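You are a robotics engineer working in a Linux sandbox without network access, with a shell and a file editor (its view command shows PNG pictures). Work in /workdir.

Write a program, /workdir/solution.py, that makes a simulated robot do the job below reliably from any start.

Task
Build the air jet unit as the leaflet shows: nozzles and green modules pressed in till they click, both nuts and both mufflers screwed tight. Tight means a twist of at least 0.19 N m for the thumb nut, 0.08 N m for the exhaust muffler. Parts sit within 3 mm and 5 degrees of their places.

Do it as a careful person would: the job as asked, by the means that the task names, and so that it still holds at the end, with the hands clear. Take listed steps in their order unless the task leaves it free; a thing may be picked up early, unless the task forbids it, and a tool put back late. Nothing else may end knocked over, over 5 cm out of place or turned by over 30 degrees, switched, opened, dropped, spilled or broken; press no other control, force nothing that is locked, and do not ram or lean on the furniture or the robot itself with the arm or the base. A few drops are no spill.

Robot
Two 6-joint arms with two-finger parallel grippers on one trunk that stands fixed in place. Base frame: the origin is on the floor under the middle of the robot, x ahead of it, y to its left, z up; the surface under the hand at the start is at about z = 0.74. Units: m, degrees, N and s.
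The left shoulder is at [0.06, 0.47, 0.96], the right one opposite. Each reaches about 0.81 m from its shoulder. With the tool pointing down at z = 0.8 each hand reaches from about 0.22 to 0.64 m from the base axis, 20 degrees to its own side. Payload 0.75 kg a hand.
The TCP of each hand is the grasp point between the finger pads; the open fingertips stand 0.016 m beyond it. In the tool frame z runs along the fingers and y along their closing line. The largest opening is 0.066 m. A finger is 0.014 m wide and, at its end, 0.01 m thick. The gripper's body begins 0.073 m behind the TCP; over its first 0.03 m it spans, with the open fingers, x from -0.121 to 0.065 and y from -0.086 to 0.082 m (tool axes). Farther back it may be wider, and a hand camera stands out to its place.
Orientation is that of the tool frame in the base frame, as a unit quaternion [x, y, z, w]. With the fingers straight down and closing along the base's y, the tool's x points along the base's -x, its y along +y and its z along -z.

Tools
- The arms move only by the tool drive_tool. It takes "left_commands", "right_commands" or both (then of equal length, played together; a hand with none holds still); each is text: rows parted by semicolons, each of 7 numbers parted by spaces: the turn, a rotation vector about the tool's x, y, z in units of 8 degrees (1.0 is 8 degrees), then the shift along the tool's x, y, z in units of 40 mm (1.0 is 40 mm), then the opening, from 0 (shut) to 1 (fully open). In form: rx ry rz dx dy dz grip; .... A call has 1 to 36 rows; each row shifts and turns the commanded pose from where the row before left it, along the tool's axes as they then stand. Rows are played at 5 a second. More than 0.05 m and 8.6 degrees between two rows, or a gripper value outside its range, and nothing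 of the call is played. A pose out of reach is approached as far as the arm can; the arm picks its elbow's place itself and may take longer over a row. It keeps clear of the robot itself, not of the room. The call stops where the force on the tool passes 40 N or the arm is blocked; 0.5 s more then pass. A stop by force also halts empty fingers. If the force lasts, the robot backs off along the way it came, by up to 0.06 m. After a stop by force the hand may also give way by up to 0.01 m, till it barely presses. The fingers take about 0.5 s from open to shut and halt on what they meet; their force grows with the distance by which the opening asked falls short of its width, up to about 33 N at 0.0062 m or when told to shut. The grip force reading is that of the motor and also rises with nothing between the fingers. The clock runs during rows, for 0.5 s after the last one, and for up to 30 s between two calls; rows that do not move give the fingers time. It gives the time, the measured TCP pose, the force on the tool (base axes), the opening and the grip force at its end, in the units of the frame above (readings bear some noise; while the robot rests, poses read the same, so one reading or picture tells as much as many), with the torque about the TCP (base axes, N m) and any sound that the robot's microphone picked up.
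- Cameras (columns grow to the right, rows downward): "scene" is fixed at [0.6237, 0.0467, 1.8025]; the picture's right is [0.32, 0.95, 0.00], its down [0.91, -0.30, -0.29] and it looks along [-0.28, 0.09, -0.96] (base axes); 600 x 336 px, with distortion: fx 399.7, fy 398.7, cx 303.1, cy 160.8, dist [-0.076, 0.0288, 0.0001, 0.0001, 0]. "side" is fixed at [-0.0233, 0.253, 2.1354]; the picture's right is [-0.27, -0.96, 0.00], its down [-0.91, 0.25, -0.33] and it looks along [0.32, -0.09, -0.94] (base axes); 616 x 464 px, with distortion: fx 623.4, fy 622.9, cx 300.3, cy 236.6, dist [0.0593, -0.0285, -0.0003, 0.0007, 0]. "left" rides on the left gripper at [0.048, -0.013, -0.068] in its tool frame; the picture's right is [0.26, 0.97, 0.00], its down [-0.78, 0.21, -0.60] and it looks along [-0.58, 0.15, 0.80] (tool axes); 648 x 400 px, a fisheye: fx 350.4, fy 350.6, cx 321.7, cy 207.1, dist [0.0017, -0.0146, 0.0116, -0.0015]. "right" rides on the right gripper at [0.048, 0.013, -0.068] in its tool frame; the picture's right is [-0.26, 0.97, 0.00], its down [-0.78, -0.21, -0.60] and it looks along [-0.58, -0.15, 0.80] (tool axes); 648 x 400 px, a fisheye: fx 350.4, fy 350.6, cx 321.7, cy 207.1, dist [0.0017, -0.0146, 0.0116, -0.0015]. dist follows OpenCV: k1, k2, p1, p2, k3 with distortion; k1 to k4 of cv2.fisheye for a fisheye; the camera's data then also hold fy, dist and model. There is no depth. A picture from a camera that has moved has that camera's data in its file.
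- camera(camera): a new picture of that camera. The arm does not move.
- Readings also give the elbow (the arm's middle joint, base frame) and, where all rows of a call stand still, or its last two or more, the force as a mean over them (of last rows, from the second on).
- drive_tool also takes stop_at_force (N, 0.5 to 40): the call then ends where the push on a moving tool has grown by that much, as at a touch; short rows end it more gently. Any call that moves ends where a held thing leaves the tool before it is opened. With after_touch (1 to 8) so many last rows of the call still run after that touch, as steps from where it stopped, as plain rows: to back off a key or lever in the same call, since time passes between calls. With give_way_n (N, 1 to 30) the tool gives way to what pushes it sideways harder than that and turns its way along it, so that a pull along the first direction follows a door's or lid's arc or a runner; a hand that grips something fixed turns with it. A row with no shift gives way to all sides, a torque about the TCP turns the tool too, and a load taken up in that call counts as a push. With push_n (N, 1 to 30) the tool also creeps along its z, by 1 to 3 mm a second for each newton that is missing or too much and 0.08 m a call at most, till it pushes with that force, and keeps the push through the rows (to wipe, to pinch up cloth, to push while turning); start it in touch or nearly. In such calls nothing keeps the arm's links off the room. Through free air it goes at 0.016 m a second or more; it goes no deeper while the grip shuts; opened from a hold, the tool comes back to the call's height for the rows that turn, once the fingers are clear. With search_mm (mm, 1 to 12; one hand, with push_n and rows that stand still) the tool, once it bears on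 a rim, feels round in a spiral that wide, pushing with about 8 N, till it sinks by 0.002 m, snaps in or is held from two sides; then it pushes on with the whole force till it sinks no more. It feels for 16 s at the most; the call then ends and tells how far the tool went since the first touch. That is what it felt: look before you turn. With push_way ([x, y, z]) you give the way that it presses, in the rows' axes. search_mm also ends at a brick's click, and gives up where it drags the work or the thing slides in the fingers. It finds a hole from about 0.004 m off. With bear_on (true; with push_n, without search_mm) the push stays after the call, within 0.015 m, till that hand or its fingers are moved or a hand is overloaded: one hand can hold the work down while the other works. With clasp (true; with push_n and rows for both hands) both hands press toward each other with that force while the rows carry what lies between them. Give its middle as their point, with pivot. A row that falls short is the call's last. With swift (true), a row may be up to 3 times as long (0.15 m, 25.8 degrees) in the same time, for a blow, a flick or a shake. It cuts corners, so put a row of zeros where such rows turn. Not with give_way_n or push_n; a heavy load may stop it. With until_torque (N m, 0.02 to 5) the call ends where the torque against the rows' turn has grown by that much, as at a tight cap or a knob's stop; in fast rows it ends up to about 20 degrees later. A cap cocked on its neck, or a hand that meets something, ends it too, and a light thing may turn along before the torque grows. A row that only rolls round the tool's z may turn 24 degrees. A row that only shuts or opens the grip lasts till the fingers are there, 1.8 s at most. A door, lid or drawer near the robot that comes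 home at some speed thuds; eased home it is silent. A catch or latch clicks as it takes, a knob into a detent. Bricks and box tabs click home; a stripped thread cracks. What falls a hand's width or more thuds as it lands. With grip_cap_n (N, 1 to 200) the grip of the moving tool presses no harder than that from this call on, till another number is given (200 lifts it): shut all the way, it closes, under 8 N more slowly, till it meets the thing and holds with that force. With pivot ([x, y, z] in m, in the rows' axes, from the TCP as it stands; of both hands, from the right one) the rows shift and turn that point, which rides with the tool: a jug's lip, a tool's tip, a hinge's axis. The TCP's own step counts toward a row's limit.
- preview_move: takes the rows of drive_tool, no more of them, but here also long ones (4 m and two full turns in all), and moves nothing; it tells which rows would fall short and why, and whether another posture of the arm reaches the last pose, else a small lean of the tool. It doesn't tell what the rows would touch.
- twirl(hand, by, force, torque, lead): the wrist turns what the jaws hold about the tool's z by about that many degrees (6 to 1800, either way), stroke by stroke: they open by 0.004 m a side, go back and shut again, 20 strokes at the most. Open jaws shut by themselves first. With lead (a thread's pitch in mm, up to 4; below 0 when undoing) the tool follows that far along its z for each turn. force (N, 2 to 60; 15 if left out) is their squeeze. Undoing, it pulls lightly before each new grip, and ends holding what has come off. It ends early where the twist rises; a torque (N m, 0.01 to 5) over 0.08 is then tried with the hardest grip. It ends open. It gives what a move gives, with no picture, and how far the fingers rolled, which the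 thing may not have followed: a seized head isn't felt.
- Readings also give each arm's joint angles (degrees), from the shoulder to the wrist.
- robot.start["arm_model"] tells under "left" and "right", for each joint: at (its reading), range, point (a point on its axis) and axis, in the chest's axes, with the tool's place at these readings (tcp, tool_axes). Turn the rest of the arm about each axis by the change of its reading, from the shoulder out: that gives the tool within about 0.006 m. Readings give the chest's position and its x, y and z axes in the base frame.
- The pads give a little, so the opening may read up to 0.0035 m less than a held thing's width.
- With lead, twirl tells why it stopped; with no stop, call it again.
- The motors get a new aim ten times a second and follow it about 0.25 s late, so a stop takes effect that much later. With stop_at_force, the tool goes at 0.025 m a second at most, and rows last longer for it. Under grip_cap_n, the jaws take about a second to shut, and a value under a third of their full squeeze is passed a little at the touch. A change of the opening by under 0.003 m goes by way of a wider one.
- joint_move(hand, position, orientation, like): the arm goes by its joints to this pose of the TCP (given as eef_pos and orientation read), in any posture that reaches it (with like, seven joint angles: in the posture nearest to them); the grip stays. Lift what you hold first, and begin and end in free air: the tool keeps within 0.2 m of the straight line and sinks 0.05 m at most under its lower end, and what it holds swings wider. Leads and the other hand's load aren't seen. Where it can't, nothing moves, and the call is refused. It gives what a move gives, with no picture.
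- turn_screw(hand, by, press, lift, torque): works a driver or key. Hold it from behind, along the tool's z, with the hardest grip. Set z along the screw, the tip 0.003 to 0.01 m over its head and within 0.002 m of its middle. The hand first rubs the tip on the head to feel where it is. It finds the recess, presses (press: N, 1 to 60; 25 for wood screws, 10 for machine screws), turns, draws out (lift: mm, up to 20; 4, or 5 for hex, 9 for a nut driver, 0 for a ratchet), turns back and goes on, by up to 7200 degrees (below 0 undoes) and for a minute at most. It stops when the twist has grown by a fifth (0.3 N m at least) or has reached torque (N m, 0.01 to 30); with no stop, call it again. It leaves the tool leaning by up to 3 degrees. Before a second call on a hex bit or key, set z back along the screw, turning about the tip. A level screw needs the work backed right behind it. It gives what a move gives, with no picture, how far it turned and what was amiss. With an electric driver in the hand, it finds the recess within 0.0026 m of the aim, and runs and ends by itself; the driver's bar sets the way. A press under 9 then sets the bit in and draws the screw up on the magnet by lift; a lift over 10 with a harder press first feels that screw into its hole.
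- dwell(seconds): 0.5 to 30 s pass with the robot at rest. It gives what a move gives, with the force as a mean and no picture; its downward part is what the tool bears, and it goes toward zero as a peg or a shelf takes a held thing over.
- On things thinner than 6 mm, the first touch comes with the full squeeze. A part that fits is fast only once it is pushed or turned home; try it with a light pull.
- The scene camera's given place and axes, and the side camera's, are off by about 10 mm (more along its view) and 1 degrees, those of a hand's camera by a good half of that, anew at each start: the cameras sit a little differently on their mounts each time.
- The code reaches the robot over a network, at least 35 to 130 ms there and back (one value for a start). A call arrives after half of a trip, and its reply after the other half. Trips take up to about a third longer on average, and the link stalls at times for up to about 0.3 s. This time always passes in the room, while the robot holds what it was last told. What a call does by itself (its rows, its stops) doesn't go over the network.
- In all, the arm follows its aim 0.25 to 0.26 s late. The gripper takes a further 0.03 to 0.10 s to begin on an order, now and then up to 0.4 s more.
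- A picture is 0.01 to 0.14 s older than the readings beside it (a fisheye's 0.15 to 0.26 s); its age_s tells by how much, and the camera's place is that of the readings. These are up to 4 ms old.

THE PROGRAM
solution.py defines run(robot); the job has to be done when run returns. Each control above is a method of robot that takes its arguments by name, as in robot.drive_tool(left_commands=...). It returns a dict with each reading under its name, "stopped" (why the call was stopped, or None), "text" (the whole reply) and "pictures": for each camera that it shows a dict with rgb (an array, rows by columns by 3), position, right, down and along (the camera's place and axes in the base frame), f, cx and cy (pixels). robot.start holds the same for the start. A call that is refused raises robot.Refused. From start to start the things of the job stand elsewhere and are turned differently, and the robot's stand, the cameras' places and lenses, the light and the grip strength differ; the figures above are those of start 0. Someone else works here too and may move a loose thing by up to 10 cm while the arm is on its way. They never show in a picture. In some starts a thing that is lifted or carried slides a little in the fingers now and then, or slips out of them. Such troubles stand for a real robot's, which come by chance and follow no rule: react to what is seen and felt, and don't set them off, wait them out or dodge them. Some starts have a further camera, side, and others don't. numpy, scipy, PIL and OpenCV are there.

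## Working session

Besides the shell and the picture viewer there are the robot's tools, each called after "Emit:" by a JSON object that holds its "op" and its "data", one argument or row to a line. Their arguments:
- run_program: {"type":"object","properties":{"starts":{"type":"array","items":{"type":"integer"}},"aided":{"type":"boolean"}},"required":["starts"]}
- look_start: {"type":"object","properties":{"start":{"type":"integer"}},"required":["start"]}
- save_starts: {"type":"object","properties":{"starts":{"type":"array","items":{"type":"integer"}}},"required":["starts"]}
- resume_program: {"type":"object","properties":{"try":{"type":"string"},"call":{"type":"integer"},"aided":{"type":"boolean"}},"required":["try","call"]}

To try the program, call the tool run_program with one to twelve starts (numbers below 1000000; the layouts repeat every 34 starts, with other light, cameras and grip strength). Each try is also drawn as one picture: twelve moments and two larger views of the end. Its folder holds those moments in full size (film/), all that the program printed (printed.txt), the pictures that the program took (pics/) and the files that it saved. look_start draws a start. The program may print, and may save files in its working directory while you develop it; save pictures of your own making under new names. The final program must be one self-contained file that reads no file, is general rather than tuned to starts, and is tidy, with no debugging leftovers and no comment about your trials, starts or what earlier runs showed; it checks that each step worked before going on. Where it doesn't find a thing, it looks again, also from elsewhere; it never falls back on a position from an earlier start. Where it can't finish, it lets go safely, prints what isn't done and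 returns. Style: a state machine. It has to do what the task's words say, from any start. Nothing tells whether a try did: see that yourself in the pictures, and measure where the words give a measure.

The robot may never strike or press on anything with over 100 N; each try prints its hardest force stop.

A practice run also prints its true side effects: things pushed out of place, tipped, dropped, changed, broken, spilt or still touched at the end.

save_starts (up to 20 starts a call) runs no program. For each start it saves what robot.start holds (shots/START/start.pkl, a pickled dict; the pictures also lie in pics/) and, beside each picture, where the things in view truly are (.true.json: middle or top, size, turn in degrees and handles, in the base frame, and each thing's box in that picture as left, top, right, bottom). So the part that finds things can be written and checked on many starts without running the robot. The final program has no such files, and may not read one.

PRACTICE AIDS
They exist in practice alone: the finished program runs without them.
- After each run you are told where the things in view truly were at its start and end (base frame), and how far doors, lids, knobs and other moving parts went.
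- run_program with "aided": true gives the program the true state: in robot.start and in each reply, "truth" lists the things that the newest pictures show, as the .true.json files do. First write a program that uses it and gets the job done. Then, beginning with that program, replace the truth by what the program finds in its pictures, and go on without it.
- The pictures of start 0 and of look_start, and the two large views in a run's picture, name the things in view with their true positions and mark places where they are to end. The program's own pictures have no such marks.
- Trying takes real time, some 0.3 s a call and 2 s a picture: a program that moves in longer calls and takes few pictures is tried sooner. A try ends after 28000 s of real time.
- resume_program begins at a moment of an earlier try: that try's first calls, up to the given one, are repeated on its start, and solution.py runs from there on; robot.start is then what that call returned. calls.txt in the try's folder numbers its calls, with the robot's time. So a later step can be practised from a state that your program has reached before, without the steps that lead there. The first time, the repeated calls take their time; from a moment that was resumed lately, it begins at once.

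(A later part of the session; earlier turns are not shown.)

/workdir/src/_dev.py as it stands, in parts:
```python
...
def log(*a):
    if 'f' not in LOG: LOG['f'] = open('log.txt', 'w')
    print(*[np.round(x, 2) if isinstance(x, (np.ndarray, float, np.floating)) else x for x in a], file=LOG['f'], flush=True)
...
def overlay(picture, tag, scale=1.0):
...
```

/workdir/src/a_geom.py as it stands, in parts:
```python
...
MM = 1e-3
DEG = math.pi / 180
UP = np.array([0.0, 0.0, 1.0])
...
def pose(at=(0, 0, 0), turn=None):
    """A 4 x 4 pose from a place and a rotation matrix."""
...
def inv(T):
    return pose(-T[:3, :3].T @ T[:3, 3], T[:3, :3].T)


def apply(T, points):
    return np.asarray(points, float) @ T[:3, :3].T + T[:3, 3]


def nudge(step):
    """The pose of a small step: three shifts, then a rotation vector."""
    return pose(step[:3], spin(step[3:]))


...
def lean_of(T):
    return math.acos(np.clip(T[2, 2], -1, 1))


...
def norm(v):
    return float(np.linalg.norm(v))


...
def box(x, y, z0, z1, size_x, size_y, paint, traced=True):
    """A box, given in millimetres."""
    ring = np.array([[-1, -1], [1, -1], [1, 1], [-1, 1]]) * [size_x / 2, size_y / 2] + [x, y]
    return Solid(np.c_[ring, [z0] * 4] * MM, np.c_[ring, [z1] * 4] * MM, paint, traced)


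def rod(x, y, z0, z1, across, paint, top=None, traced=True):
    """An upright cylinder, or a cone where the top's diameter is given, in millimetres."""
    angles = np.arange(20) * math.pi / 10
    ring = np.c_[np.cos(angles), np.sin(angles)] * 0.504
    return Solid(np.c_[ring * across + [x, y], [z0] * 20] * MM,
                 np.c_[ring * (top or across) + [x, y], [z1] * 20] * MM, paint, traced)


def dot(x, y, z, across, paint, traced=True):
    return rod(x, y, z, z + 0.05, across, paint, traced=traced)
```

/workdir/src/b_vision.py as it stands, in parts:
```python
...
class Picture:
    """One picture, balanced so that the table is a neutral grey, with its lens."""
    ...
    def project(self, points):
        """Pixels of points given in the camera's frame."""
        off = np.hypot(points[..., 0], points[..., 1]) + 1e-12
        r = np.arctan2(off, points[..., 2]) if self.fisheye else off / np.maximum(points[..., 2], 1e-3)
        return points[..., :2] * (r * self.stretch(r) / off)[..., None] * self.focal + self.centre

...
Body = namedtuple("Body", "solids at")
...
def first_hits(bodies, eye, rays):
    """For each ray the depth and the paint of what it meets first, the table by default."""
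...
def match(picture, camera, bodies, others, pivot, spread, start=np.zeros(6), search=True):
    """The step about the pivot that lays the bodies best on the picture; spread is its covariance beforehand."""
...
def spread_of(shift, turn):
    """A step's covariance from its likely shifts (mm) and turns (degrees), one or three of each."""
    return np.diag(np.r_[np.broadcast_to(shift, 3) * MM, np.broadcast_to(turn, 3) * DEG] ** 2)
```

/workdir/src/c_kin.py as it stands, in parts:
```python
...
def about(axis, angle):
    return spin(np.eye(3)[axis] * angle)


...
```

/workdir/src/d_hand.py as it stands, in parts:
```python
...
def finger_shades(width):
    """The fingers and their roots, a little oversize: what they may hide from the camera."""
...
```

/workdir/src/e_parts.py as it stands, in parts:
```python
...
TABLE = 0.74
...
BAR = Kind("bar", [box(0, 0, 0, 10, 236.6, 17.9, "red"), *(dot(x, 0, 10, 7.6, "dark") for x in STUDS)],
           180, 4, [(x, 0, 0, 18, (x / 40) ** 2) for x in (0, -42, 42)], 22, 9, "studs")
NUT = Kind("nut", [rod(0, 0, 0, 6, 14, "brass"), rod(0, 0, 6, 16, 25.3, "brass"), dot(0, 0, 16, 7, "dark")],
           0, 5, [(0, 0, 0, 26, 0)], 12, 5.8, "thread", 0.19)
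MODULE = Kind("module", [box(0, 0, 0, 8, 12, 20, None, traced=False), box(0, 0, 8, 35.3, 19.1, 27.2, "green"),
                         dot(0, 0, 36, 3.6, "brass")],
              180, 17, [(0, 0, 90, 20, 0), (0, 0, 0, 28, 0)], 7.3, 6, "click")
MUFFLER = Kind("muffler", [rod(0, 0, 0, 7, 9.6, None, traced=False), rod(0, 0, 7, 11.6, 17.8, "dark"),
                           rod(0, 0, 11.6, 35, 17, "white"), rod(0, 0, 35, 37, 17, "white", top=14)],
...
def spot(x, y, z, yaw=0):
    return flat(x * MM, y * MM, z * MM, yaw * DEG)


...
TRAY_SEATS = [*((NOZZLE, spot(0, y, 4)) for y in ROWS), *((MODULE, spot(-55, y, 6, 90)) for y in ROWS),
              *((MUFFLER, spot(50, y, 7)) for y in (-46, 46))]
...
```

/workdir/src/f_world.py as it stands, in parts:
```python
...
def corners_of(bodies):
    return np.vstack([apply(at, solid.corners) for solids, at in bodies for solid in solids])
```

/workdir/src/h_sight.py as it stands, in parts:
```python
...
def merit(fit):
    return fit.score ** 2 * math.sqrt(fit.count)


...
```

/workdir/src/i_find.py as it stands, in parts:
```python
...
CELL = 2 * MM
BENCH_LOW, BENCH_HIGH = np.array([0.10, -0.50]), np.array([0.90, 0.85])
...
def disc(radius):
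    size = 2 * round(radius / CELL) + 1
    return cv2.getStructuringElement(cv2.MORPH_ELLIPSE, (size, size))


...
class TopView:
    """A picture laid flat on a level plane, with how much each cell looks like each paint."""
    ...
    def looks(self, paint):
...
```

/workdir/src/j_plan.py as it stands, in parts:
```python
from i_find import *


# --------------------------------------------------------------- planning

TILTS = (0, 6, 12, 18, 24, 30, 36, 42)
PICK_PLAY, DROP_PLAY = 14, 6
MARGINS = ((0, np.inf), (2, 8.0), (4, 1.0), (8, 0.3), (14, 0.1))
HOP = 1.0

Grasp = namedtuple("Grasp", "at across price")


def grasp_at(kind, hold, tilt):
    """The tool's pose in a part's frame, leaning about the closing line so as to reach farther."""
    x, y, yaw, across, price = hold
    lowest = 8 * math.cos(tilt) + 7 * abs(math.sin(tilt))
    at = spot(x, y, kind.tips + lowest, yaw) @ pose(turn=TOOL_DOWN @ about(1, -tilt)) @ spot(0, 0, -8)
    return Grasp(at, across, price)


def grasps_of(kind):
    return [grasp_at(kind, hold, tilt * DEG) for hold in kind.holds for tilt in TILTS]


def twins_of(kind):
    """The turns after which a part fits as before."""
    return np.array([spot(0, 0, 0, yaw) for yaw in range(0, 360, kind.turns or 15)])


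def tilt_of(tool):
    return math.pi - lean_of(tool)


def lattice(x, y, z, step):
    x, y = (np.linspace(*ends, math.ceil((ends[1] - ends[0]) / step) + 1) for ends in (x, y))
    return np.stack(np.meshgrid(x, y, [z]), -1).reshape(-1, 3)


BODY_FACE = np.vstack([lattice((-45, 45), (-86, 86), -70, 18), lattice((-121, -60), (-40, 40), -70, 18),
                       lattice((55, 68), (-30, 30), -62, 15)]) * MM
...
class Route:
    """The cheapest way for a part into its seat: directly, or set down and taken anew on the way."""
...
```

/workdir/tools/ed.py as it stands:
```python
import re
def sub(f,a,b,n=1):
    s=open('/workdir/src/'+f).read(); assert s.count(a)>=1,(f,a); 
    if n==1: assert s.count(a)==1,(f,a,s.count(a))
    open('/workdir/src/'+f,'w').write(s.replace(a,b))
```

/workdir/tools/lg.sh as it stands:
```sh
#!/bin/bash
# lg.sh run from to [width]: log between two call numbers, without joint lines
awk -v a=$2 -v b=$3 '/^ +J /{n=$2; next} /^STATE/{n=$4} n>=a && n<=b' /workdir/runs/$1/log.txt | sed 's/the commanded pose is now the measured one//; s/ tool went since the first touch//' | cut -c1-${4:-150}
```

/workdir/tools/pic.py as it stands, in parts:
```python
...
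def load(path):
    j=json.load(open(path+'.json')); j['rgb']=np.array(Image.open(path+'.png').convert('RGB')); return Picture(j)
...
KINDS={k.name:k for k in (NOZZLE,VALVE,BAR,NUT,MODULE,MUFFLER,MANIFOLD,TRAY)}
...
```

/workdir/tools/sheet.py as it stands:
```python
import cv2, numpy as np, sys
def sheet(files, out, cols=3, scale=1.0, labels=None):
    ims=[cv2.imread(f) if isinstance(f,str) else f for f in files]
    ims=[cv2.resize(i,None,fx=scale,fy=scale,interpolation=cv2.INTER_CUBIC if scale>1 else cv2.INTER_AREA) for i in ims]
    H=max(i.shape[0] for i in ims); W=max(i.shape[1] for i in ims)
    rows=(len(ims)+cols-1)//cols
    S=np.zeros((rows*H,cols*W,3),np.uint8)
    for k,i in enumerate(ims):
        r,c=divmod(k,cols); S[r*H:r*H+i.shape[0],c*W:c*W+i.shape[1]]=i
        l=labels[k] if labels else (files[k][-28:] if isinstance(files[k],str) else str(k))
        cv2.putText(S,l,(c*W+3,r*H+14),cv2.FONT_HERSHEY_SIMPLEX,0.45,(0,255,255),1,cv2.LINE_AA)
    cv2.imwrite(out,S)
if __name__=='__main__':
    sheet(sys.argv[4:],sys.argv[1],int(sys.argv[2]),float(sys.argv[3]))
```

Emit:
{"op": "run_program", "data": {
  "starts": [33,21,2,5],
  "aided": true
}}

```text
start 33: the program ran to its end; ended at 435 s after 233 calls; force stops 0; side effects: none; picture: runs/019_start33/film.png
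truly, at the start (base frame, m): valve manifold middle [0.435, 0.185, 0.773], turned -92.0 degrees; solenoid valve middle [0.585, 0.287, 0.756], turned -96.0 degrees; solenoid valve middle [0.589, 0.403, 0.756], turned -111.0 degrees; solenoid valve middle [0.483, 0.47, 0.756], turned 32.0 degrees; solenoid valve middle [0.365, 0.384, 0.756], turned 69.0 degrees; clamp bar middle [0.571, 0.039, 0.745], turned 81.0 degrees; driver module middle [0.327, -0.018, 0.764], turned -83.0 degrees; air nozzle middle [0.381, -0.012, 0.763], turned -173.0 degrees; driver module middle [0.332, -0.064, 0.764], turned -83.0 degrees; air nozzle middle [0.387, -0.058, 0.763], turned -173.0 degrees; driver module middle [0.337, -0.11, 0.764], turned -83.0 degrees; air nozzle middle [0.392, -0.103, 0.763], turned -173.0 degrees; driver module middle [0.343, -0.155, 0.764], turned -83.0 degrees; air nozzle middle [0.397, -0.149, 0.763], turned -173.0 degrees; thumb nut middle [0.595, 0.347, 0.748], turned -73.0 degrees; exhaust muffler middle [0.434, -0.029, 0.765], turned -173.0 degrees
truly, at the end (base frame, m): valve manifold middle [0.435, 0.185, 0.773], turned -92.0 degrees; solenoid valve middle [0.585, 0.287, 0.756], turned -96.0 degrees; solenoid valve middle [0.589, 0.403, 0.756], turned -111.0 degrees; solenoid valve middle [0.483, 0.469, 0.756], turned 32.0 degrees; solenoid valve middle [0.364, 0.384, 0.756], turned 70.0 degrees; clamp bar middle [0.571, 0.039, 0.745], turned 81.0 degrees; driver module middle [0.326, -0.019, 0.764], turned -83.0 degrees; air nozzle middle [0.361, 0.022, 0.751], turned -149.0 degrees; driver module middle [0.332, -0.065, 0.764], turned -83.0 degrees; air nozzle middle [0.411, -0.072, 0.761], turned -114.0 degrees; driver module middle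 [0.337, -0.11, 0.764], turned -83.0 degrees; air nozzle middle [0.392, -0.104, 0.763], turned -173.0 degrees; driver module middle [0.342, -0.156, 0.764], turned -83.0 degrees; air nozzle middle [0.397, -0.15, 0.763], turned -173.0 degrees; thumb nut middle [0.595, 0.347, 0.748], turned -73.0 degrees; exhaust muffler middle [0.433, -0.03, 0.765], turned -176.0 degrees
touch place [0.34 0.56] 0.14
HULL 0.9:17.9(0) 46:- 52:- 58:- 64:- 70:- -30.3:18.2(1) -36.2:18.3(0) -42.3:17.6(1) -48.3:24.9(3) -53.8:63.4(1) -59.1:74.8(-1)
SETBACK call 158 approach the nut is not where it was
SETBACK call 228 approach the nut is not where it was

start 21: the program ran to its end; ended at 478 s after 272 calls; force stops 0; side effects: none; picture: runs/019_start21/film.png
truly, at the start (base frame, m): valve manifold middle [0.398, 0.196, 0.773], turned -95.0 degrees; solenoid valve middle [0.398, 0.409, 0.756], turned -62.0 degrees; solenoid valve middle [0.502, 0.535, 0.756], turned -132.0 degrees; solenoid valve middle [0.596, 0.297, 0.756], turned 114.0 degrees; solenoid valve middle [0.599, 0.42, 0.756], turned -36.0 degrees; clamp bar middle [0.569, 0.122, 0.745], turned -113.0 degrees; driver module middle [0.346, 0.007, 0.764], turned -94.0 degrees; air nozzle middle [0.401, 0.003, 0.763], turned 176.0 degrees; driver module middle [0.343, -0.039, 0.764], turned -94.0 degrees; air nozzle middle [0.398, -0.043, 0.763], turned 176.0 degrees; driver module middle [0.34, -0.085, 0.764], turned -94.0 degrees; air nozzle middle [0.395, -0.089, 0.763], turned 176.0 degrees; driver module middle [0.336, -0.131, 0.764], turned -94.0 degrees; air nozzle middle [0.391, -0.135, 0.763], turned 176.0 degrees; thumb nut middle [0.44, -0.222, 0.748], turned -18.0 degrees; exhaust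 muffler middle [0.449, -0.024, 0.765], turned 176.0 degrees
truly, at the end (base frame, m): valve manifold middle [0.398, 0.196, 0.773], turned -95.0 degrees; solenoid valve middle [0.398, 0.413, 0.756], turned -60.0 degrees; solenoid valve middle [0.513, 0.537, 0.756], turned -132.0 degrees; solenoid valve middle [0.596, 0.297, 0.756], turned 114.0 degrees; solenoid valve middle [0.599, 0.42, 0.756], turned -36.0 degrees; clamp bar middle [0.569, 0.122, 0.745], turned -113.0 degrees; driver module middle [0.346, 0.007, 0.764], turned -94.0 degrees; air nozzle middle [0.4, 0.002, 0.763], turned 175.0 degrees; driver module middle [0.345, -0.018, 0.772], turned -93.0 degrees; air nozzle middle [0.397, -0.043, 0.763], turned 157.0 degrees; driver module middle [0.339, -0.085, 0.764], turned -94.0 degrees; air nozzle middle [0.394, -0.089, 0.763], turned 176.0 degrees; driver module middle [0.336, -0.131, 0.764], turned -94.0 degrees; air nozzle middle [0.391, -0.135, 0.763], turned 176.0 degrees; thumb nut middle [0.445, -0.214, 0.748], turned -18.0 degrees; exhaust muffler middle [0.449, -0.023, 0.765], turned 177.0 degrees
touch place [0.34 0.58] 0.14
HULL 0.1:17.5(-1) 46:- 52:- 58:- 64:- 70:- -30.2:18.6(1) -35.8:18.5(1) -41.8:18.3(0) -47.8:24.8(0) -53.5:72.4(-0) -57.7:82.6(6)

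start 2: the program ran to its end; ended at 426 s after 248 calls; force stops 0; side effects: none; picture: runs/019_start2/film.png
truly, at the start (base frame, m): valve manifold middle [0.443, 0.278, 0.773], turned 164.0 degrees; solenoid valve middle [0.254, 0.305, 0.756], turned -16.0 degrees; solenoid valve middle [0.27, 0.462, 0.756], turned 111.0 degrees; solenoid valve middle [0.5, 0.497, 0.756], turned -12.0 degrees; solenoid valve middle [0.344, 0.44, 0.756], turned -158.0 degrees; clamp bar middle [0.429, 0.629, 0.745], turned -140.0 degrees; driver module middle [0.309, 0.033, 0.764], turned -89.0 degrees; air nozzle middle [0.364, 0.034, 0.763], turned -179.0 degrees; driver module middle [0.31, -0.013, 0.764], turned -89.0 degrees; air nozzle middle [0.365, -0.012, 0.763], turned -179.0 degrees; driver module middle [0.311, -0.059, 0.764], turned -89.0 degrees; air nozzle middle [0.366, -0.058, 0.763], turned -179.0 degrees; driver module middle [0.312, -0.105, 0.764], turned -89.0 degrees; air nozzle middle [0.367, -0.104, 0.763], turned -179.0 degrees; thumb nut middle [0.423, 0.44, 0.748], turned -129.0 degrees; exhaust muffler middle [0.415, 0.012, 0.765], turned -179.0 degrees
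truly, at the end (base frame, m): valve manifold middle [0.443, 0.278, 0.773], turned 164.0 degrees; solenoid valve middle [0.254, 0.305, 0.756], turned -16.0 degrees; solenoid valve middle [0.27, 0.46, 0.756], turned 111.0 degrees; solenoid valve middle [0.5, 0.497, 0.756], turned -12.0 degrees; solenoid valve middle [0.344, 0.44, 0.756], turned -158.0 degrees; clamp bar middle [0.429, 0.629, 0.745], turned -140.0 degrees; driver module middle [0.309, 0.032, 0.764], turned -89.0 degrees; air nozzle middle [0.365, 0.033, 0.763], turned 178.0 degrees; driver module middle [0.302, -0.025, 0.764], turned -49.0 degrees; air nozzle middle [0.377, 0.024, 0.761], turned 131.0 degrees; driver module middle [0.311, -0.06, 0.764], turned -89.0 degrees; air nozzle middle [0.366, -0.059, 0.763], turned -179.0 degrees; driver module middle [0.312, -0.106, 0.764], turned -89.0 degrees; air nozzle middle [0.367, -0.105, 0.763], turned -179.0 degrees; thumb nut middle [0.423, 0.436, 0.748], turned -129.0 degrees; exhaust muffler middle [0.39, 0.001, 0.763], turned 49.0 degrees
touch place [0.34 0.14] 0.1

start 5: the program ran to its end; ended at 437 s after 246 calls; force stops 0; side effects: none; picture: runs/019_start5/film.png
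truly, at the start (base frame, m): valve manifold middle [0.367, 0.185, 0.773], turned -89.0 degrees; solenoid valve middle [0.59, 0.523, 0.756], turned -14.0 degrees; solenoid valve middle [0.374, 0.47, 0.756], turned -5.0 degrees; solenoid valve middle [0.553, 0.317, 0.756], turned 96.0 degrees; solenoid valve middle [0.586, 0.434, 0.756], turned 100.0 degrees; clamp bar middle [0.535, 0.107, 0.745], turned -77.0 degrees; driver module middle [0.347, -0.005, 0.764], turned -98.0 degrees; air nozzle middle [0.401, -0.013, 0.763], turned 172.0 degrees; driver module middle [0.341, -0.051, 0.764], turned -98.0 degrees; air nozzle middle [0.395, -0.058, 0.763], turned 172.0 degrees; driver module middle [0.334, -0.097, 0.764], turned -98.0 degrees; air nozzle middle [0.389, -0.104, 0.763], turned 172.0 degrees; driver module middle [0.328, -0.142, 0.764], turned -98.0 degrees; air nozzle middle [0.383, -0.15, 0.763], turned 172.0 degrees; thumb nut middle [0.551, 0.385, 0.748], turned -78.0 degrees; exhaust muffler middle [0.448, -0.042, 0.765], turned 172.0 degrees
truly, at the end (base frame, m): valve manifold middle [0.367, 0.185, 0.773], turned -89.0 degrees; solenoid valve middle [0.59, 0.523, 0.756], turned -14.0 degrees; solenoid valve middle [0.375, 0.47, 0.756], turned -5.0 degrees; solenoid valve middle [0.553, 0.317, 0.756], turned 96.0 degrees; solenoid valve middle [0.586, 0.434, 0.756], turned 100.0 degrees; clamp bar middle [0.535, 0.107, 0.745], turned -77.0 degrees; driver module middle [0.343, -0.021, 0.764], turned -98.0 degrees; air nozzle middle [0.384, -0.011, 0.761], turned -95.0 degrees; driver module middle [0.34, -0.05, 0.764], turned -99.0 degrees; air nozzle middle [0.408, -0.061, 0.761], turned -54.0 degrees; driver module middle [0.334, -0.095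, 0.764], turned -98.0 degrees; air nozzle middle [0.389, -0.103, 0.763], turned 172.0 degrees; driver module middle [0.328, -0.141, 0.764], turned -98.0 degrees; air nozzle middle [0.382, -0.148, 0.763], turned 172.0 degrees; thumb nut middle [0.559, 0.344, 0.748], turned 106.0 degrees; exhaust muffler middle [0.448, -0.042, 0.765], turned 171.0 degrees
touch place [0.48 0.58] 0.11
SETBACK call 85 take_stock the left hand was stopped on its way
SETBACK call 240 lift the nut has left the fingers
```

```bash
cd /workdir; grep -A3 "touch place" runs/019_start5/log.txt | cut -c1-200;  tools/lg.sh 019_start5 80 86 250; tools/lg.sh 019_start33 155 160; tools/lg.sh 019_start5 232 241 200;  grep -n "STOP" runs/019_start33/log.txt | head -8 | cut -c1-200; cat > tools/views.py <<'E'
import sys,pickle; sys.path[:0]=['/workdir/src','/workdir/tools']
from pic import *
def views(run):
    out=pickle.load(open(f'/workdir/runs/{run}/views.pkl','rb'))
    for v in out:
        p=Picture.__new__(Picture); p.__dict__.update(v['picture']); p.marks=[]; v['picture']=p
        v['bodies']=[]
        for name,at,parts in v['things']:
            if name in('manifold','tray'): v['bodies'].append(Body(KINDS[name].solids,at))
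            v['bodies']+=[Body(KINDS[k].solids,at@a) for k,a in parts]
        v['shades']=[Body(finger_shades(v['width']),v['tool'])] if v['tool'] is not None else []
    return out
def crop(v,r=110):
    p=v['picture']; u=p.project(apply(inv(v['camera']),v['origin'][:3,3]*[1,1,0]+UP*.755)).astype(int)
    import _dev
    im=_dev.overlay(p,None); im=cv2.copyMakeBorder(im,r,r,r,r,0); u=np.clip(u,0,p.size)
    return im[u[1]:u[1]+2*r,u[0]:u[0]+2*r]
E
python3 - <<'E'
import sys; sys.path[:0]=['/workdir/tools']
from views import *
ims=[];labs=[]
for s in (33,21,2,5):
    for k,v in enumerate(views(f'019_start{s}')):
        if k%2==0 and v['tag']!='scene': ims.append(crop(v,95)); labs.append(f'{s}:{k} {v["tag"]}')
sheet(ims,'/tmp/s.png',9,1,labs)
E
```

```text
touch place [0.48 0.58] 0.11
      J 79 l 20 [14.66 31.54  9.24  1.35 50.77 73.8 ] [ 0.2  -0.28 -0.03 -0.16 -0.25  0.26] 17.8
      J 80 l 0 [14.68 31.62  9.39  1.35 50.54 73.81] [ 0.18 -0.35 -0.18 -0.17 -0.02  0.26] 17.8
      J 81 l 20 [14.73 35.85  9.32  1.45 46.21 73.72] [-0.2   2.77 -1.19 -0.27 -3.04  0.06] 17.8
   STOP left [ 0.2 -0.3  1.2] stopped in row 15 (left hand): the force on the tool changed by as much as was asked; the commanded pose now lies on the row's line, as far along as the tool got
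   STOP left [ 4.8  1.  -1.2] the left forearm leant on something, up to 39 N | hardest press of base, trunk or arm so far: 32 N | stops so far: 1 | stopped in row 15 (left hand): the arm was blocked; 
SETBACK call 85 take_stock the left hand was stopped on its way
STATE recover call 85 t 175.2 fit nozzle
STATE next_drop call 86 t 176.7 fit nozzle
STATE choose call 86 t 176.7 fit nozzle
   pick 0.15 left tilt 6.0 across 14 [402.98 -13.67 774.64]
STATE approach call 86 t 176.7 fit nozzle
STATE next_drop call 155 t 304.5 fit muffler
STATE choose call 155 t 304.5 fit nut
   pick 0.1 left tilt 0.0 across 26 [314.99 101.65 761.  ]
STATE approach call 155 t 304.5 fit nut
   pic 34 call 158 left
   obs nut 0.0 0 [ 0. -0.  0.] [-0.  0.  0.]
   obs nut 0.0 0 [-0.  0.  0.] [ 0.  0. -0.]
SETBACK call 158 approach the nut is not where it was
STATE recover call 158 t 309.2 fit nut
STATE next_drop call 159 t 312.0 fit nut
STATE choose call 159 t 312.0 fit valve
   pick 0.47 left tilt 0.0 across 24 [359.41 386.01 764.  ]
STATE approach call 159 t 312.0 fit valve
STATE grip call 232 t 416.3 fit nut
   settled 4 [0.4  0.52 1.24] [0.01 0.   0.08]
   shut 24.7 22.4 [-3.5  2.   0.8]
STATE lift call 238 t 423.9 fit nut
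   STOP left [-3.2  2.  -0.2] hardest press of base, trunk or arm so far: 32 N | stops so far: 1 | stopped in row 8 (left hand): the held thing left the tool; 
SETBACK call 240 lift the nut has left the fingers
STATE recover call 240 t 427.3 fit nut
217:   STOP left [-0.4  0.1  0.3] stopped in row 15 (left hand): the force on the tool changed by as much as was asked; the commanded pose now lies on the row's line, as far along as the tool got
223:   STOP left [ 1.4 -1.   3.2] stopped in row 14 (left hand): the force on the tool changed by as much as was asked; the commanded pose now lies on the row's line, as far along as the tool got
228:   STOP left [-0.6 -1.3  3.9] stopped in row 15 (left hand): the force on the tool changed by as much as was asked; the commanded pose now lies on the row's line, as far along as the tool got
233:   STOP left [-0.2 -1.5  3.2] stopped in row 24 (left hand): the force on the tool changed by as much as was asked; the commanded pose now lies on the row's line, as far along as the tool got
238:   STOP left [-2.2 -0.4  5.5] stopped in row 21 (left hand): the force on the tool changed by as much as was asked; the commanded pose now lies on the row's line, as far along as the tool got
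244:   STOP left [-0.3 -0.4  3.4] stopped in row 8 (left hand): the force on the tool changed by as much as was asked; the commanded pose now lies on the row's line, as far along as the tool got
249:   STOP left [3.3 0.9 2.4] stopped in row 5 (left hand): the force on the tool changed by as much as was asked; the commanded pose now lies on the row's line, as far along as the tool got
```

View /tmp/s.png

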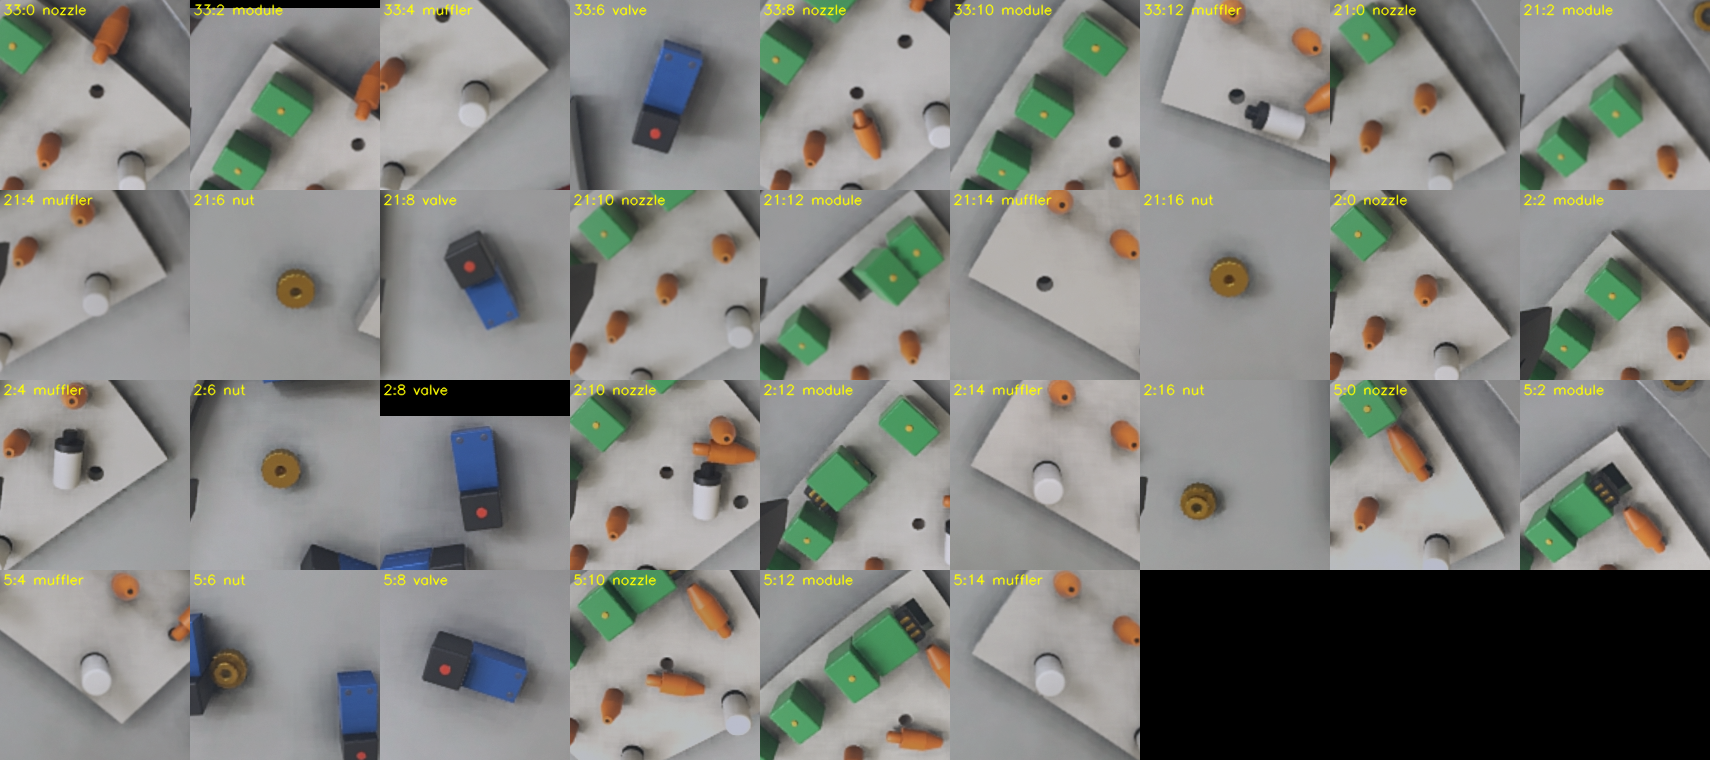

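```bash
cd /workdir
python3 - <<'E'
import sys; sys.path[:0]=['/workdir/tools']
from views import *
ims=[];labs=[]
for s,k in ((2,4),(2,5),(33,12),(5,6),(5,7),(2,16),(2,17),(5,2),(21,6),(21,7)):
    v=views(f'019_start{s}')[k]; ims.append(crop(v,55)); labs.append(f'{s}:{k}')
sheet(ims,'/tmp/s.png',5,2.6,labs)
for s in (33,21,2,5):
    V=views(f'019_start{s}')
    for k in range(0,len(V)-1,2):
        v=V[k]; T=[t for t in (v['truth'] if isinstance(v['truth'],list) else v['truth']['things']) if v['tag'] in t['name'] and norm(np.array(t['centre'][:2])-v['origin'][:2,3])<.045]
        print(s,k,v['tag'],[(t['centre'],t['tilt'],t['yaw']) for t in T])
E
```

```text
33 0 nozzle [([0.361, 0.018, 0.754], 127, -136.0), ([0.387, -0.058, 0.763], 0, -173.0)]
33 2 module [([0.327, -0.019, 0.764], 0, -83.0), ([0.332, -0.064, 0.764], 0, -83.0)]
33 4 muffler [([0.433, -0.029, 0.765], 0, -176.0)]
33 6 valve [([0.364, 0.384, 0.756], 0, 70.0)]
33 8 nozzle [([0.411, -0.072, 0.761], 90, -114.0), ([0.392, -0.104, 0.763], 0, -173.0)]
33 10 module [([0.332, -0.065, 0.764], 0, -83.0)]
33 12 muffler []
21 0 nozzle [([0.401, 0.002, 0.763], 0, 175.0), ([0.398, -0.043, 0.763], 0, 176.0)]
21 2 module [([0.346, 0.007, 0.764], 0, -94.0), ([0.343, -0.039, 0.764], 0, -94.0)]
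21 4 muffler [([0.449, -0.023, 0.765], 0, 177.0)]
21 6 nut [([0.445, -0.214, 0.748], 0, -18.0)]
21 8 valve [([0.398, 0.413, 0.756], 0, -60.0)]
21 10 nozzle [([0.398, -0.043, 0.763], 0, 157.0), ([0.395, -0.089, 0.763], 0, 176.0)]
21 12 module [([0.345, -0.018, 0.772], 22, -93.0), ([0.339, -0.085, 0.764], 0, -94.0)]
21 14 muffler []
21 16 nut []
2 0 nozzle [([0.364, 0.035, 0.763], 0, -178.0)]
2 2 module [([0.308, 0.033, 0.764], 0, -89.0)]
2 4 muffler [([0.394, 0.006, 0.763], 91, -139.0)]
2 6 nut [([0.423, 0.436, 0.748], 0, -129.0)]
2 8 valve [([0.27, 0.46, 0.756], 0, 111.0)]
2 10 nozzle [([0.377, 0.025, 0.761], 90, 131.0)]
2 12 module [([0.302, -0.025, 0.764], 90, -30.0)]
2 14 muffler []
2 16 nut []
5 0 nozzle [([0.384, -0.012, 0.761], 90, -100.0), ([0.395, -0.059, 0.763], 0, 172.0)]
5 2 module [([0.343, -0.022, 0.764], 90, -77.0)]
5 4 muffler [([0.449, -0.042, 0.765], 0, 171.0)]
5 6 nut [([0.559, 0.344, 0.748], 180, 106.0)]
5 8 valve [([0.375, 0.47, 0.756], 0, -5.0)]
5 10 nozzle [([0.408, -0.061, 0.761], 90, -54.0), ([0.389, -0.103, 0.763], 0, 172.0)]
5 12 module [([0.343, -0.021, 0.764], 90, -98.0), ([0.34, -0.05, 0.764], 0, -99.0), ([0.335, -0.096, 0.764], 0, -98.0)]
5 14 muffler []
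```

View /tmp/s.png

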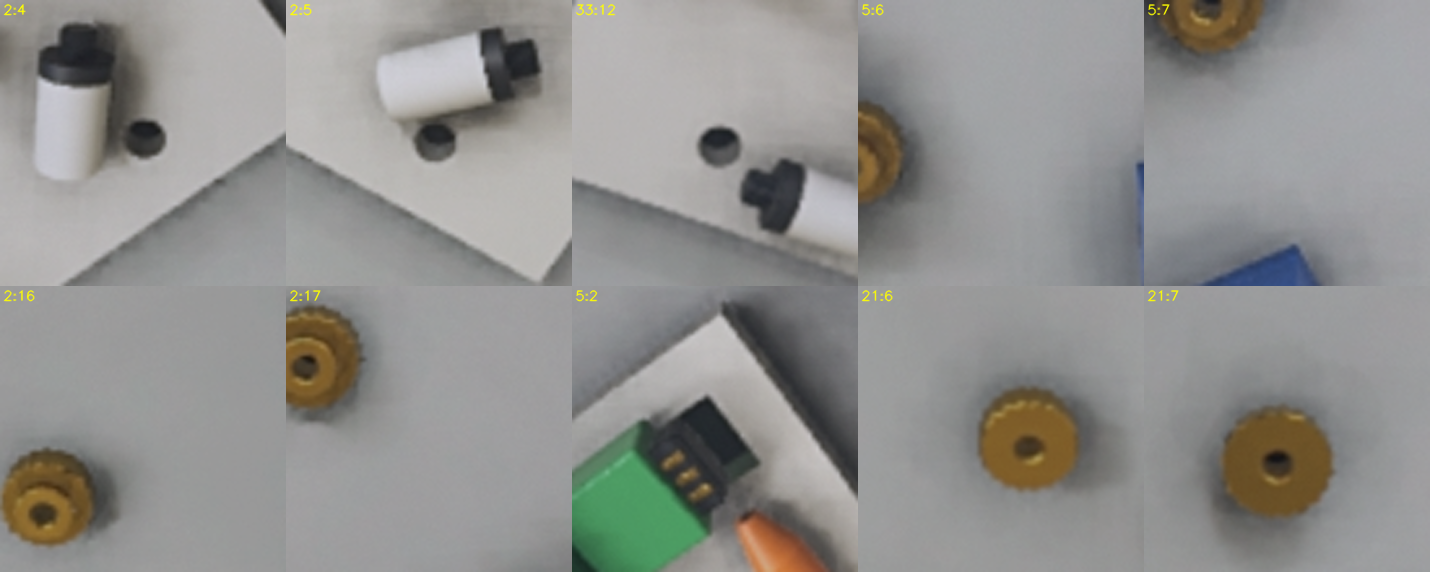

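```bash
cd /workdir; python3 - <<'E'
import sys; sys.path[:0]=['tools']
from ed import sub
sub('e_parts.py','''rod(0, 0, 6, 16, 25.3, "brass"), dot(0, 0, 16, 7, "dark")],''','''rod(0, 0, 6, 16, 25.3, "brass"), *(dot(0, 0, z, 7, "dark") for z in (-0.05, 16))],''')
sub('e_parts.py','box(0, 0, 0, 8, 12, 20, None, traced=False)','box(0, 0, 0, 8, 12, 20, "dark")')
sub('e_parts.py','rod(0, 0, 0, 7, 9.6, None, traced=False)','rod(0, 0, 0, 7, 9.6, "dark")')
open('src/i_lost.py','w').write('''from i_find import *


# ---------------------------------------------------------- fallen parts

FALLEN = spread_of(4, 12)


def middle_of(kind):
    corners = np.vstack([solid.corners for solid in kind.solids])
    return (corners.min(0) + corners.max(0)) / 2


def resting(kind, turn):
    """The pose in which a part that is turned so lies on a level surface, with its middle over the origin."""
    lowest = corners_of([Body(kind.solids, pose(turn=turn))])[:, 2].min()
    return pose(-(turn @ middle_of(kind)) * [1, 1, 0] - UP * lowest, turn)


def lying_rests(kind):
    """The ways in which a part can lie on its side."""
    sides = [(0, 90), (1, 90), (0, -90), (1, -90)][:1 if kind is BAR else max(kind.turns // 90, 1)]
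    return [resting(kind, about(axis, angle * DEG)) for axis, angle in sides]


def level_rests(kind):
    return [np.eye(4), *lying_rests(kind), resting(kind, about(0, math.pi))]


def key_solid(kind):
    """The piece of a part by whose paint it is noticed."""
    return max((solid for solid in kind.solids if solid.paint != "white"), key=lambda solid: solid.radius)


def blobs(picture, camera, shades, kind):
    """Points, each in line with a patch of a part's paint that the shades don't account for."""
    view, key = TopView(picture, camera, TABLE + 0.02, shades), key_solid(kind)
    mask = (view.looks(key.paint) > 0.5) & (cv2.erode(view.seen.astype(np.uint8), disc(CELL)) > 0)
    _, _, stats, middles = cv2.connectedComponentsWithStats(cv2.morphologyEx(mask.astype(np.uint8), cv2.MORPH_OPEN, disc(CELL)))
    areas = stats[:, cv2.CC_STAT_AREA] * CELL ** 2
    return [np.r_[BENCH_LOW + middle[::-1] * CELL, TABLE + 0.02] for middle, area in zip(middles[1:], areas[1:])
            if 40 * MM ** 2 < area < 8 * key.radius ** 2]


def ground_under(point, bodies):
    eye = point + UP
    return max(eye[2] - first_hits(bodies, eye, -UP[None])[0][0], TABLE)


def ways_to_lie(kind, eye, point, grounds):
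    """Poses in which a part would show its paint in line with a point."""
    ground, poses = ground_under(point, grounds), []
    for rest in [*level_rests(kind), resting(kind, about(0, 45 * DEG))]:
        key = apply(rest, key_solid(kind).middle)
        at = eye + (point - eye) * (ground + key[2] - eye[2]) / (point[2] - eye[2])
        poses += [pose(at) @ spot(0, 0, 0, yaw) @ pose(-key) @ rest
                  for yaw in range(0, max(kind.turns, 1) if abs(rest[2, 2]) > 0.9 else 360, 30)]
    return poses


def fit_fallen(kind, guesses, views):
    """The pose, free in all ways, that two views bear out best; None if none does. A view is picture, camera, others."""
    def refit(view, at, pivot, spread):
        fit = match(*view[:2], [Body(kind.solids, at)], view[2], pivot, spread)
        strain = fit.step @ np.linalg.solve(FALLEN, fit.step)
        return merit(fit) * math.exp(-strain / 40), fit, pivot @ nudge(fit.step) @ inv(pivot) @ at

    pivots = [pose(apply(at, key_solid(kind).middle)) for at in guesses]
    firsts = [(*refit(views[0], at, pivot, FALLEN), pivot) for at, pivot in zip(guesses, pivots)]
    best, found = 0, None
    for worth, first, at, pivot in sorted(firsts, key=lambda entry: -entry[0])[:10]:
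        _, second, at = refit(views[1], at, pivot, first.spread + spread_of(0.8, 1))
        _, third, at = refit(views[0], at, pivot, second.spread + spread_of(0.4, 0.5))
        log("   fallen", worth, first.score, first.count, second.score, second.count, third.score, at[:3, 3] / MM, lean_of(at) / DEG)  # DEV
        worth += merit(second) + merit(third)
        if worth > best and min(second.score, third.score) > 0.5 and min(second.count, third.count) >= 12:
            best, found = worth, at
    return found
''')
sub('j_plan.py','from i_find import *','from i_lost import *')
E
cat > tools/tfall.py <<'E'
import sys,time; sys.path[:0]=['/workdir/tools']
from views import *
import i_lost,_dev
L=[]; i_lost.log=lambda *a:L.append(a)
ims=[];labs=[]
for s in (33,21,2,5):
    V=views(f'019_start{s}')
    for k in range(0,len(V)-1,2):
        v,w=V[k],V[k+1]; kind=KINDS[v['tag']]; t0=time.time(); L.clear()
        shades=v['shades']+[Body([x for x in so if x.paint!='grey'],at) for so,at in v['bodies']]
        B=sorted(blobs(v['picture'],v['camera'],shades,kind),key=lambda b:norm((b-v['origin'][:3,3])[:2]))
        grounds=[Body(KINDS[n].solids,at) for n,at,_ in v['things'] if n in('tray','manifold')]
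        tray=[at for n,at,_ in v['things'] if n=='tray'][0]
        res=None;n=0
        for b in B[:3]:
            n+=1
            G=ways_to_lie(kind,v['camera'][:3,3],b,grounds)+[tray@a for kk,a in TRAY_SEATS if kk is kind and norm(((tray@a)[:3,3]-b)[:2])<.025]
            res=fit_fallen(kind,G,[(x['picture'],x['camera'],x['shades']+x['bodies']) for x in (v,w)])
            if res is not None: break
        T=[t for t in (v['truth'] if isinstance(v['truth'],list) else v['truth']['things']) if v['tag'] in t['name']]
        txt='%d:%d %s blobs %d/%d '%(s,k,kind.name,n,len(B))
        if res is not None:
            c=apply(res,middle_of(kind)); txt+='%s tilt %.0f'%(np.round(c*1000),lean_of(res)/DEG)
            T=[t for t in T if norm(np.array(t['centre'])-c)<.02]
            if T: txt+=' | err %s true tilt %d'%(np.round((c-T[0]['centre'])*1000),T[0]['tilt'])
            v['picture'].marks=[];f=match(v['picture'],v['camera'],[Body(kind.solids,res)],v['shades']+v['bodies'],res,spread_of(.2,.2)); txt+=' score %.2f %d'%(f.score,f.count)
        else: v['picture'].marks=[]
        print(txt,'%.1fs'%(time.time()-t0)); ims.append(crop(v,95)); labs.append(f'{s}:{k}')
        if f'{s}:{k}' in sys.argv:
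            for a in L: print(*[np.round(x,2) if not isinstance(x,str) else x for x in a])
sheet(ims,'/tmp/s.png',9,1,labs)
E
python3 tools/tfall.py
```

```text
33:0 nozzle blobs 1/1 [363.  18. 753.] tilt 49 | err [ 2. -0. -1.] true tilt 127 score 0.83 50 1.7s
33:2 module blobs 1/1 [330. -19. 764.] tilt 0 | err [ 3. -0.  0.] true tilt 0 score 1.00 65 3.4s
33:4 muffler blobs 1/4 [437. -29. 765.] tilt 1 | err [ 4. -0.  0.] true tilt 0 score 0.95 18 1.5s
33:6 valve blobs 1/1 [366. 383. 757.] tilt 0 | err [ 2. -1.  1.] true tilt 0 score 1.00 105 13.7s
33:8 nozzle blobs 1/2 [415. -73. 760.] tilt 95 | err [ 4. -1. -1.] true tilt 90 score 0.98 53 1.6s
33:10 module blobs 1/2 [335. -65. 763.] tilt 1 | err [ 3. -0. -1.] true tilt 0 score 0.97 76 3.1s
33:12 muffler blobs 1/11 [447. -95. 762.] tilt 91 score 0.94 32 1.3s
21:0 nozzle blobs 1/1 [401.   1. 762.] tilt 1 | err [-0. -1. -1.] true tilt 0 score 1.00 39 1.9s
21:2 module blobs 1/1 [346.   5. 764.] tilt 0 | err [ 0. -2.  0.] true tilt 0 score 0.97 75 3.0s
21:4 muffler blobs 1/4 [450. -25. 765.] tilt 4 | err [ 1. -2. -0.] true tilt 0 score 1.00 17 1.5s
21:6 nut blobs 1/1 [ 445. -215.  745.] tilt 3 | err [ 0. -1. -3.] true tilt 0 score 0.98 54 1.6s
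21:8 valve blobs 1/2 [399. 411. 755.] tilt 3 | err [ 1. -2. -1.] true tilt 0 score 0.93 87 10.7s
21:10 nozzle blobs 1/2 [398. -45. 763.] tilt 0 | err [ 0. -2.  0.] true tilt 0 score 1.00 33 1.6s
21:12 module blobs 1/1 [345. -20. 773.] tilt 22 | err [ 0. -2.  1.] true tilt 22 score 0.84 65 3.2s
21:14 muffler blobs 3/6  3.3s
21:16 nut blobs 1/1 [ 573. -143.  745.] tilt 7 score 0.95 53 1.4s
2:0 nozzle blobs 1/1 [370.  37. 763.] tilt 0 | err [ 6.  2. -0.] true tilt 0 score 1.00 34 1.5s
2:2 module blobs 1/1 [314.  35. 764.] tilt 0 | err [6. 2. 0.] true tilt 0 score 1.00 81 2.8s
2:4 muffler blobs 1/8 [399.   8. 762.] tilt 91 | err [ 5.  2. -1.] true tilt 91 score 0.97 36 1.2s
2:6 nut blobs 1/1 [432. 438. 747.] tilt 5 | err [ 9.  2. -1.] true tilt 0 score 0.97 57 1.3s
2:8 valve blobs 1/1 [278. 463. 756.] tilt 2 | err [8. 3. 0.] true tilt 0 score 0.96 105 10.6s
2:10 nozzle blobs 1/3 [383.  27. 760.] tilt 94 | err [18. -6. -3.] true tilt 0 score 0.92 57 1.3s
2:12 module blobs 1/3 [308. -22. 764.] tilt 85 | err [ 6.  3. -0.] true tilt 90 score 0.91 78 2.7s
2:14 muffler blobs 2/8 [317. -48. 761.] tilt 98 score 0.50 12 2.3s
2:16 nut blobs 1/2 [494.  84. 748.] tilt 177 score 0.97 57 1.2s
5:0 nozzle blobs 1/1 [386. -14. 761.] tilt 86 | err [ 2. -2. -0.] true tilt 90 score 1.00 62 1.5s
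5:2 module blobs 1/1 [345. -25. 766.] tilt 94 | err [ 2. -3.  2.] true tilt 90 score 0.89 58 2.8s
5:4 muffler blobs 1/2 [353. -20. 765.] tilt 89 score 0.54 26 1.2s
5:6 nut blobs 1/3 [564. 341. 746.] tilt 177 | err [ 5. -3. -2.] true tilt 180 score 0.93 52 1.4s
5:8 valve blobs 1/1 [380. 468. 758.] tilt 0 | err [ 5. -2.  2.] true tilt 0 score 0.94 130 10.4s
5:10 nozzle blobs 1/2 [411. -64. 760.] tilt 95 | err [ 3. -3. -1.] true tilt 90 score 1.00 53 1.3s
5:12 module blobs 1/2 [343. -52. 763.] tilt 1 | err [ 3. -2. -1.] true tilt 0 score 0.74 60 3.1s
5:14 muffler blobs 3/7  3.0s
```

```bash
cd /workdir; tools/lg.sh 018_start19 226 261 | grep -E "sunk|rubbed|lower|pressed" | head -32;  tools/lg.sh 018_start14 205 246 | grep -E "sunk|rubbed|pressed" | head -20
```

```text
   lower 21.06 22.09 [ 0.3 -0.2  0. ]
   lower 16.56 19.84 [-3.7  4.7  6.8]
   sunk [ 4.07  1.75 21.24 -0.1  -3.31 -0.41]
   rubbed 18.43 [-7.5  6.9  4. ]
   lower 13.93 17.89 [-2.9  4.3  6.9]
   sunk [ 2.97  4.18 16.53 -0.06 -2.43  1.66]
   rubbed 15.66 [-5.5  3.9  0.8]
   lower 11.16 15.14 [-4.5  4.6 13.6]
   sunk [ 2.82  3.65 15.38 -0.61 -3.08  1.39]
   rubbed 15.49 [-1.2  0.5  5.7]
   lower 10.99 15.31 [-4.2  4.9 13. ]
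   sunk [ 2.75  2.62 15.32 -0.77 -3.15  0.82]
   rubbed 15.47 [-3.   1.3  6.1]
   lower 10.97 15.38 [-6.1  4.5 11.6]
   sunk [ 2.67  2.35 15.28 -1.24 -3.16  0.68]
   rubbed 15.17 [-5.5  5.   9.3]
   lower 10.67 15.09 [-6.5  4.4 12.3]
   sunk [ 4.26  2.39 16.34 -2.06 -6.34 -0.14]
   rubbed 16.46 [0.3 0.  2.8]
   lower 11.96 16.28 [-4.4  4.5 10.9]
   sunk [ 3.98  2.58 16.3  -2.09 -6.21 -0.06]
   rubbed 16.47 [-3.5  3.6  3.7]
   sunk [ 3.7   2.98 16.3  -2.03 -5.9   0.26]
   sunk [-0.17 -1.25 34.36 -0.33  0.77 -0.12]
   sunk [ 0.72  0.01  9.26  0.01 -0.04  0.27]
   pressed 7 0.88
   sunk [ 2.53  1.11  0.34  0.88 -2.98  0.48]
   pressed 7 -1.16
   sunk [ 2.9   1.2  -0.88  1.4  -3.44  0.57]
   pressed 7 -1.3
   sunk [ 3.29  1.11 -0.95  1.63 -4.37  0.35]
   pressed 7 -1.31
   sunk [ 3.43  1.08 -1.1   2.22 -4.48  0.4 ]
   pressed 7 -1.62
   sunk [ 3.98  1.09 -0.86  2.78 -5.29  0.19]
   sunk [ 3.96  1.07 -0.79  2.77 -5.26  0.2 ]
```

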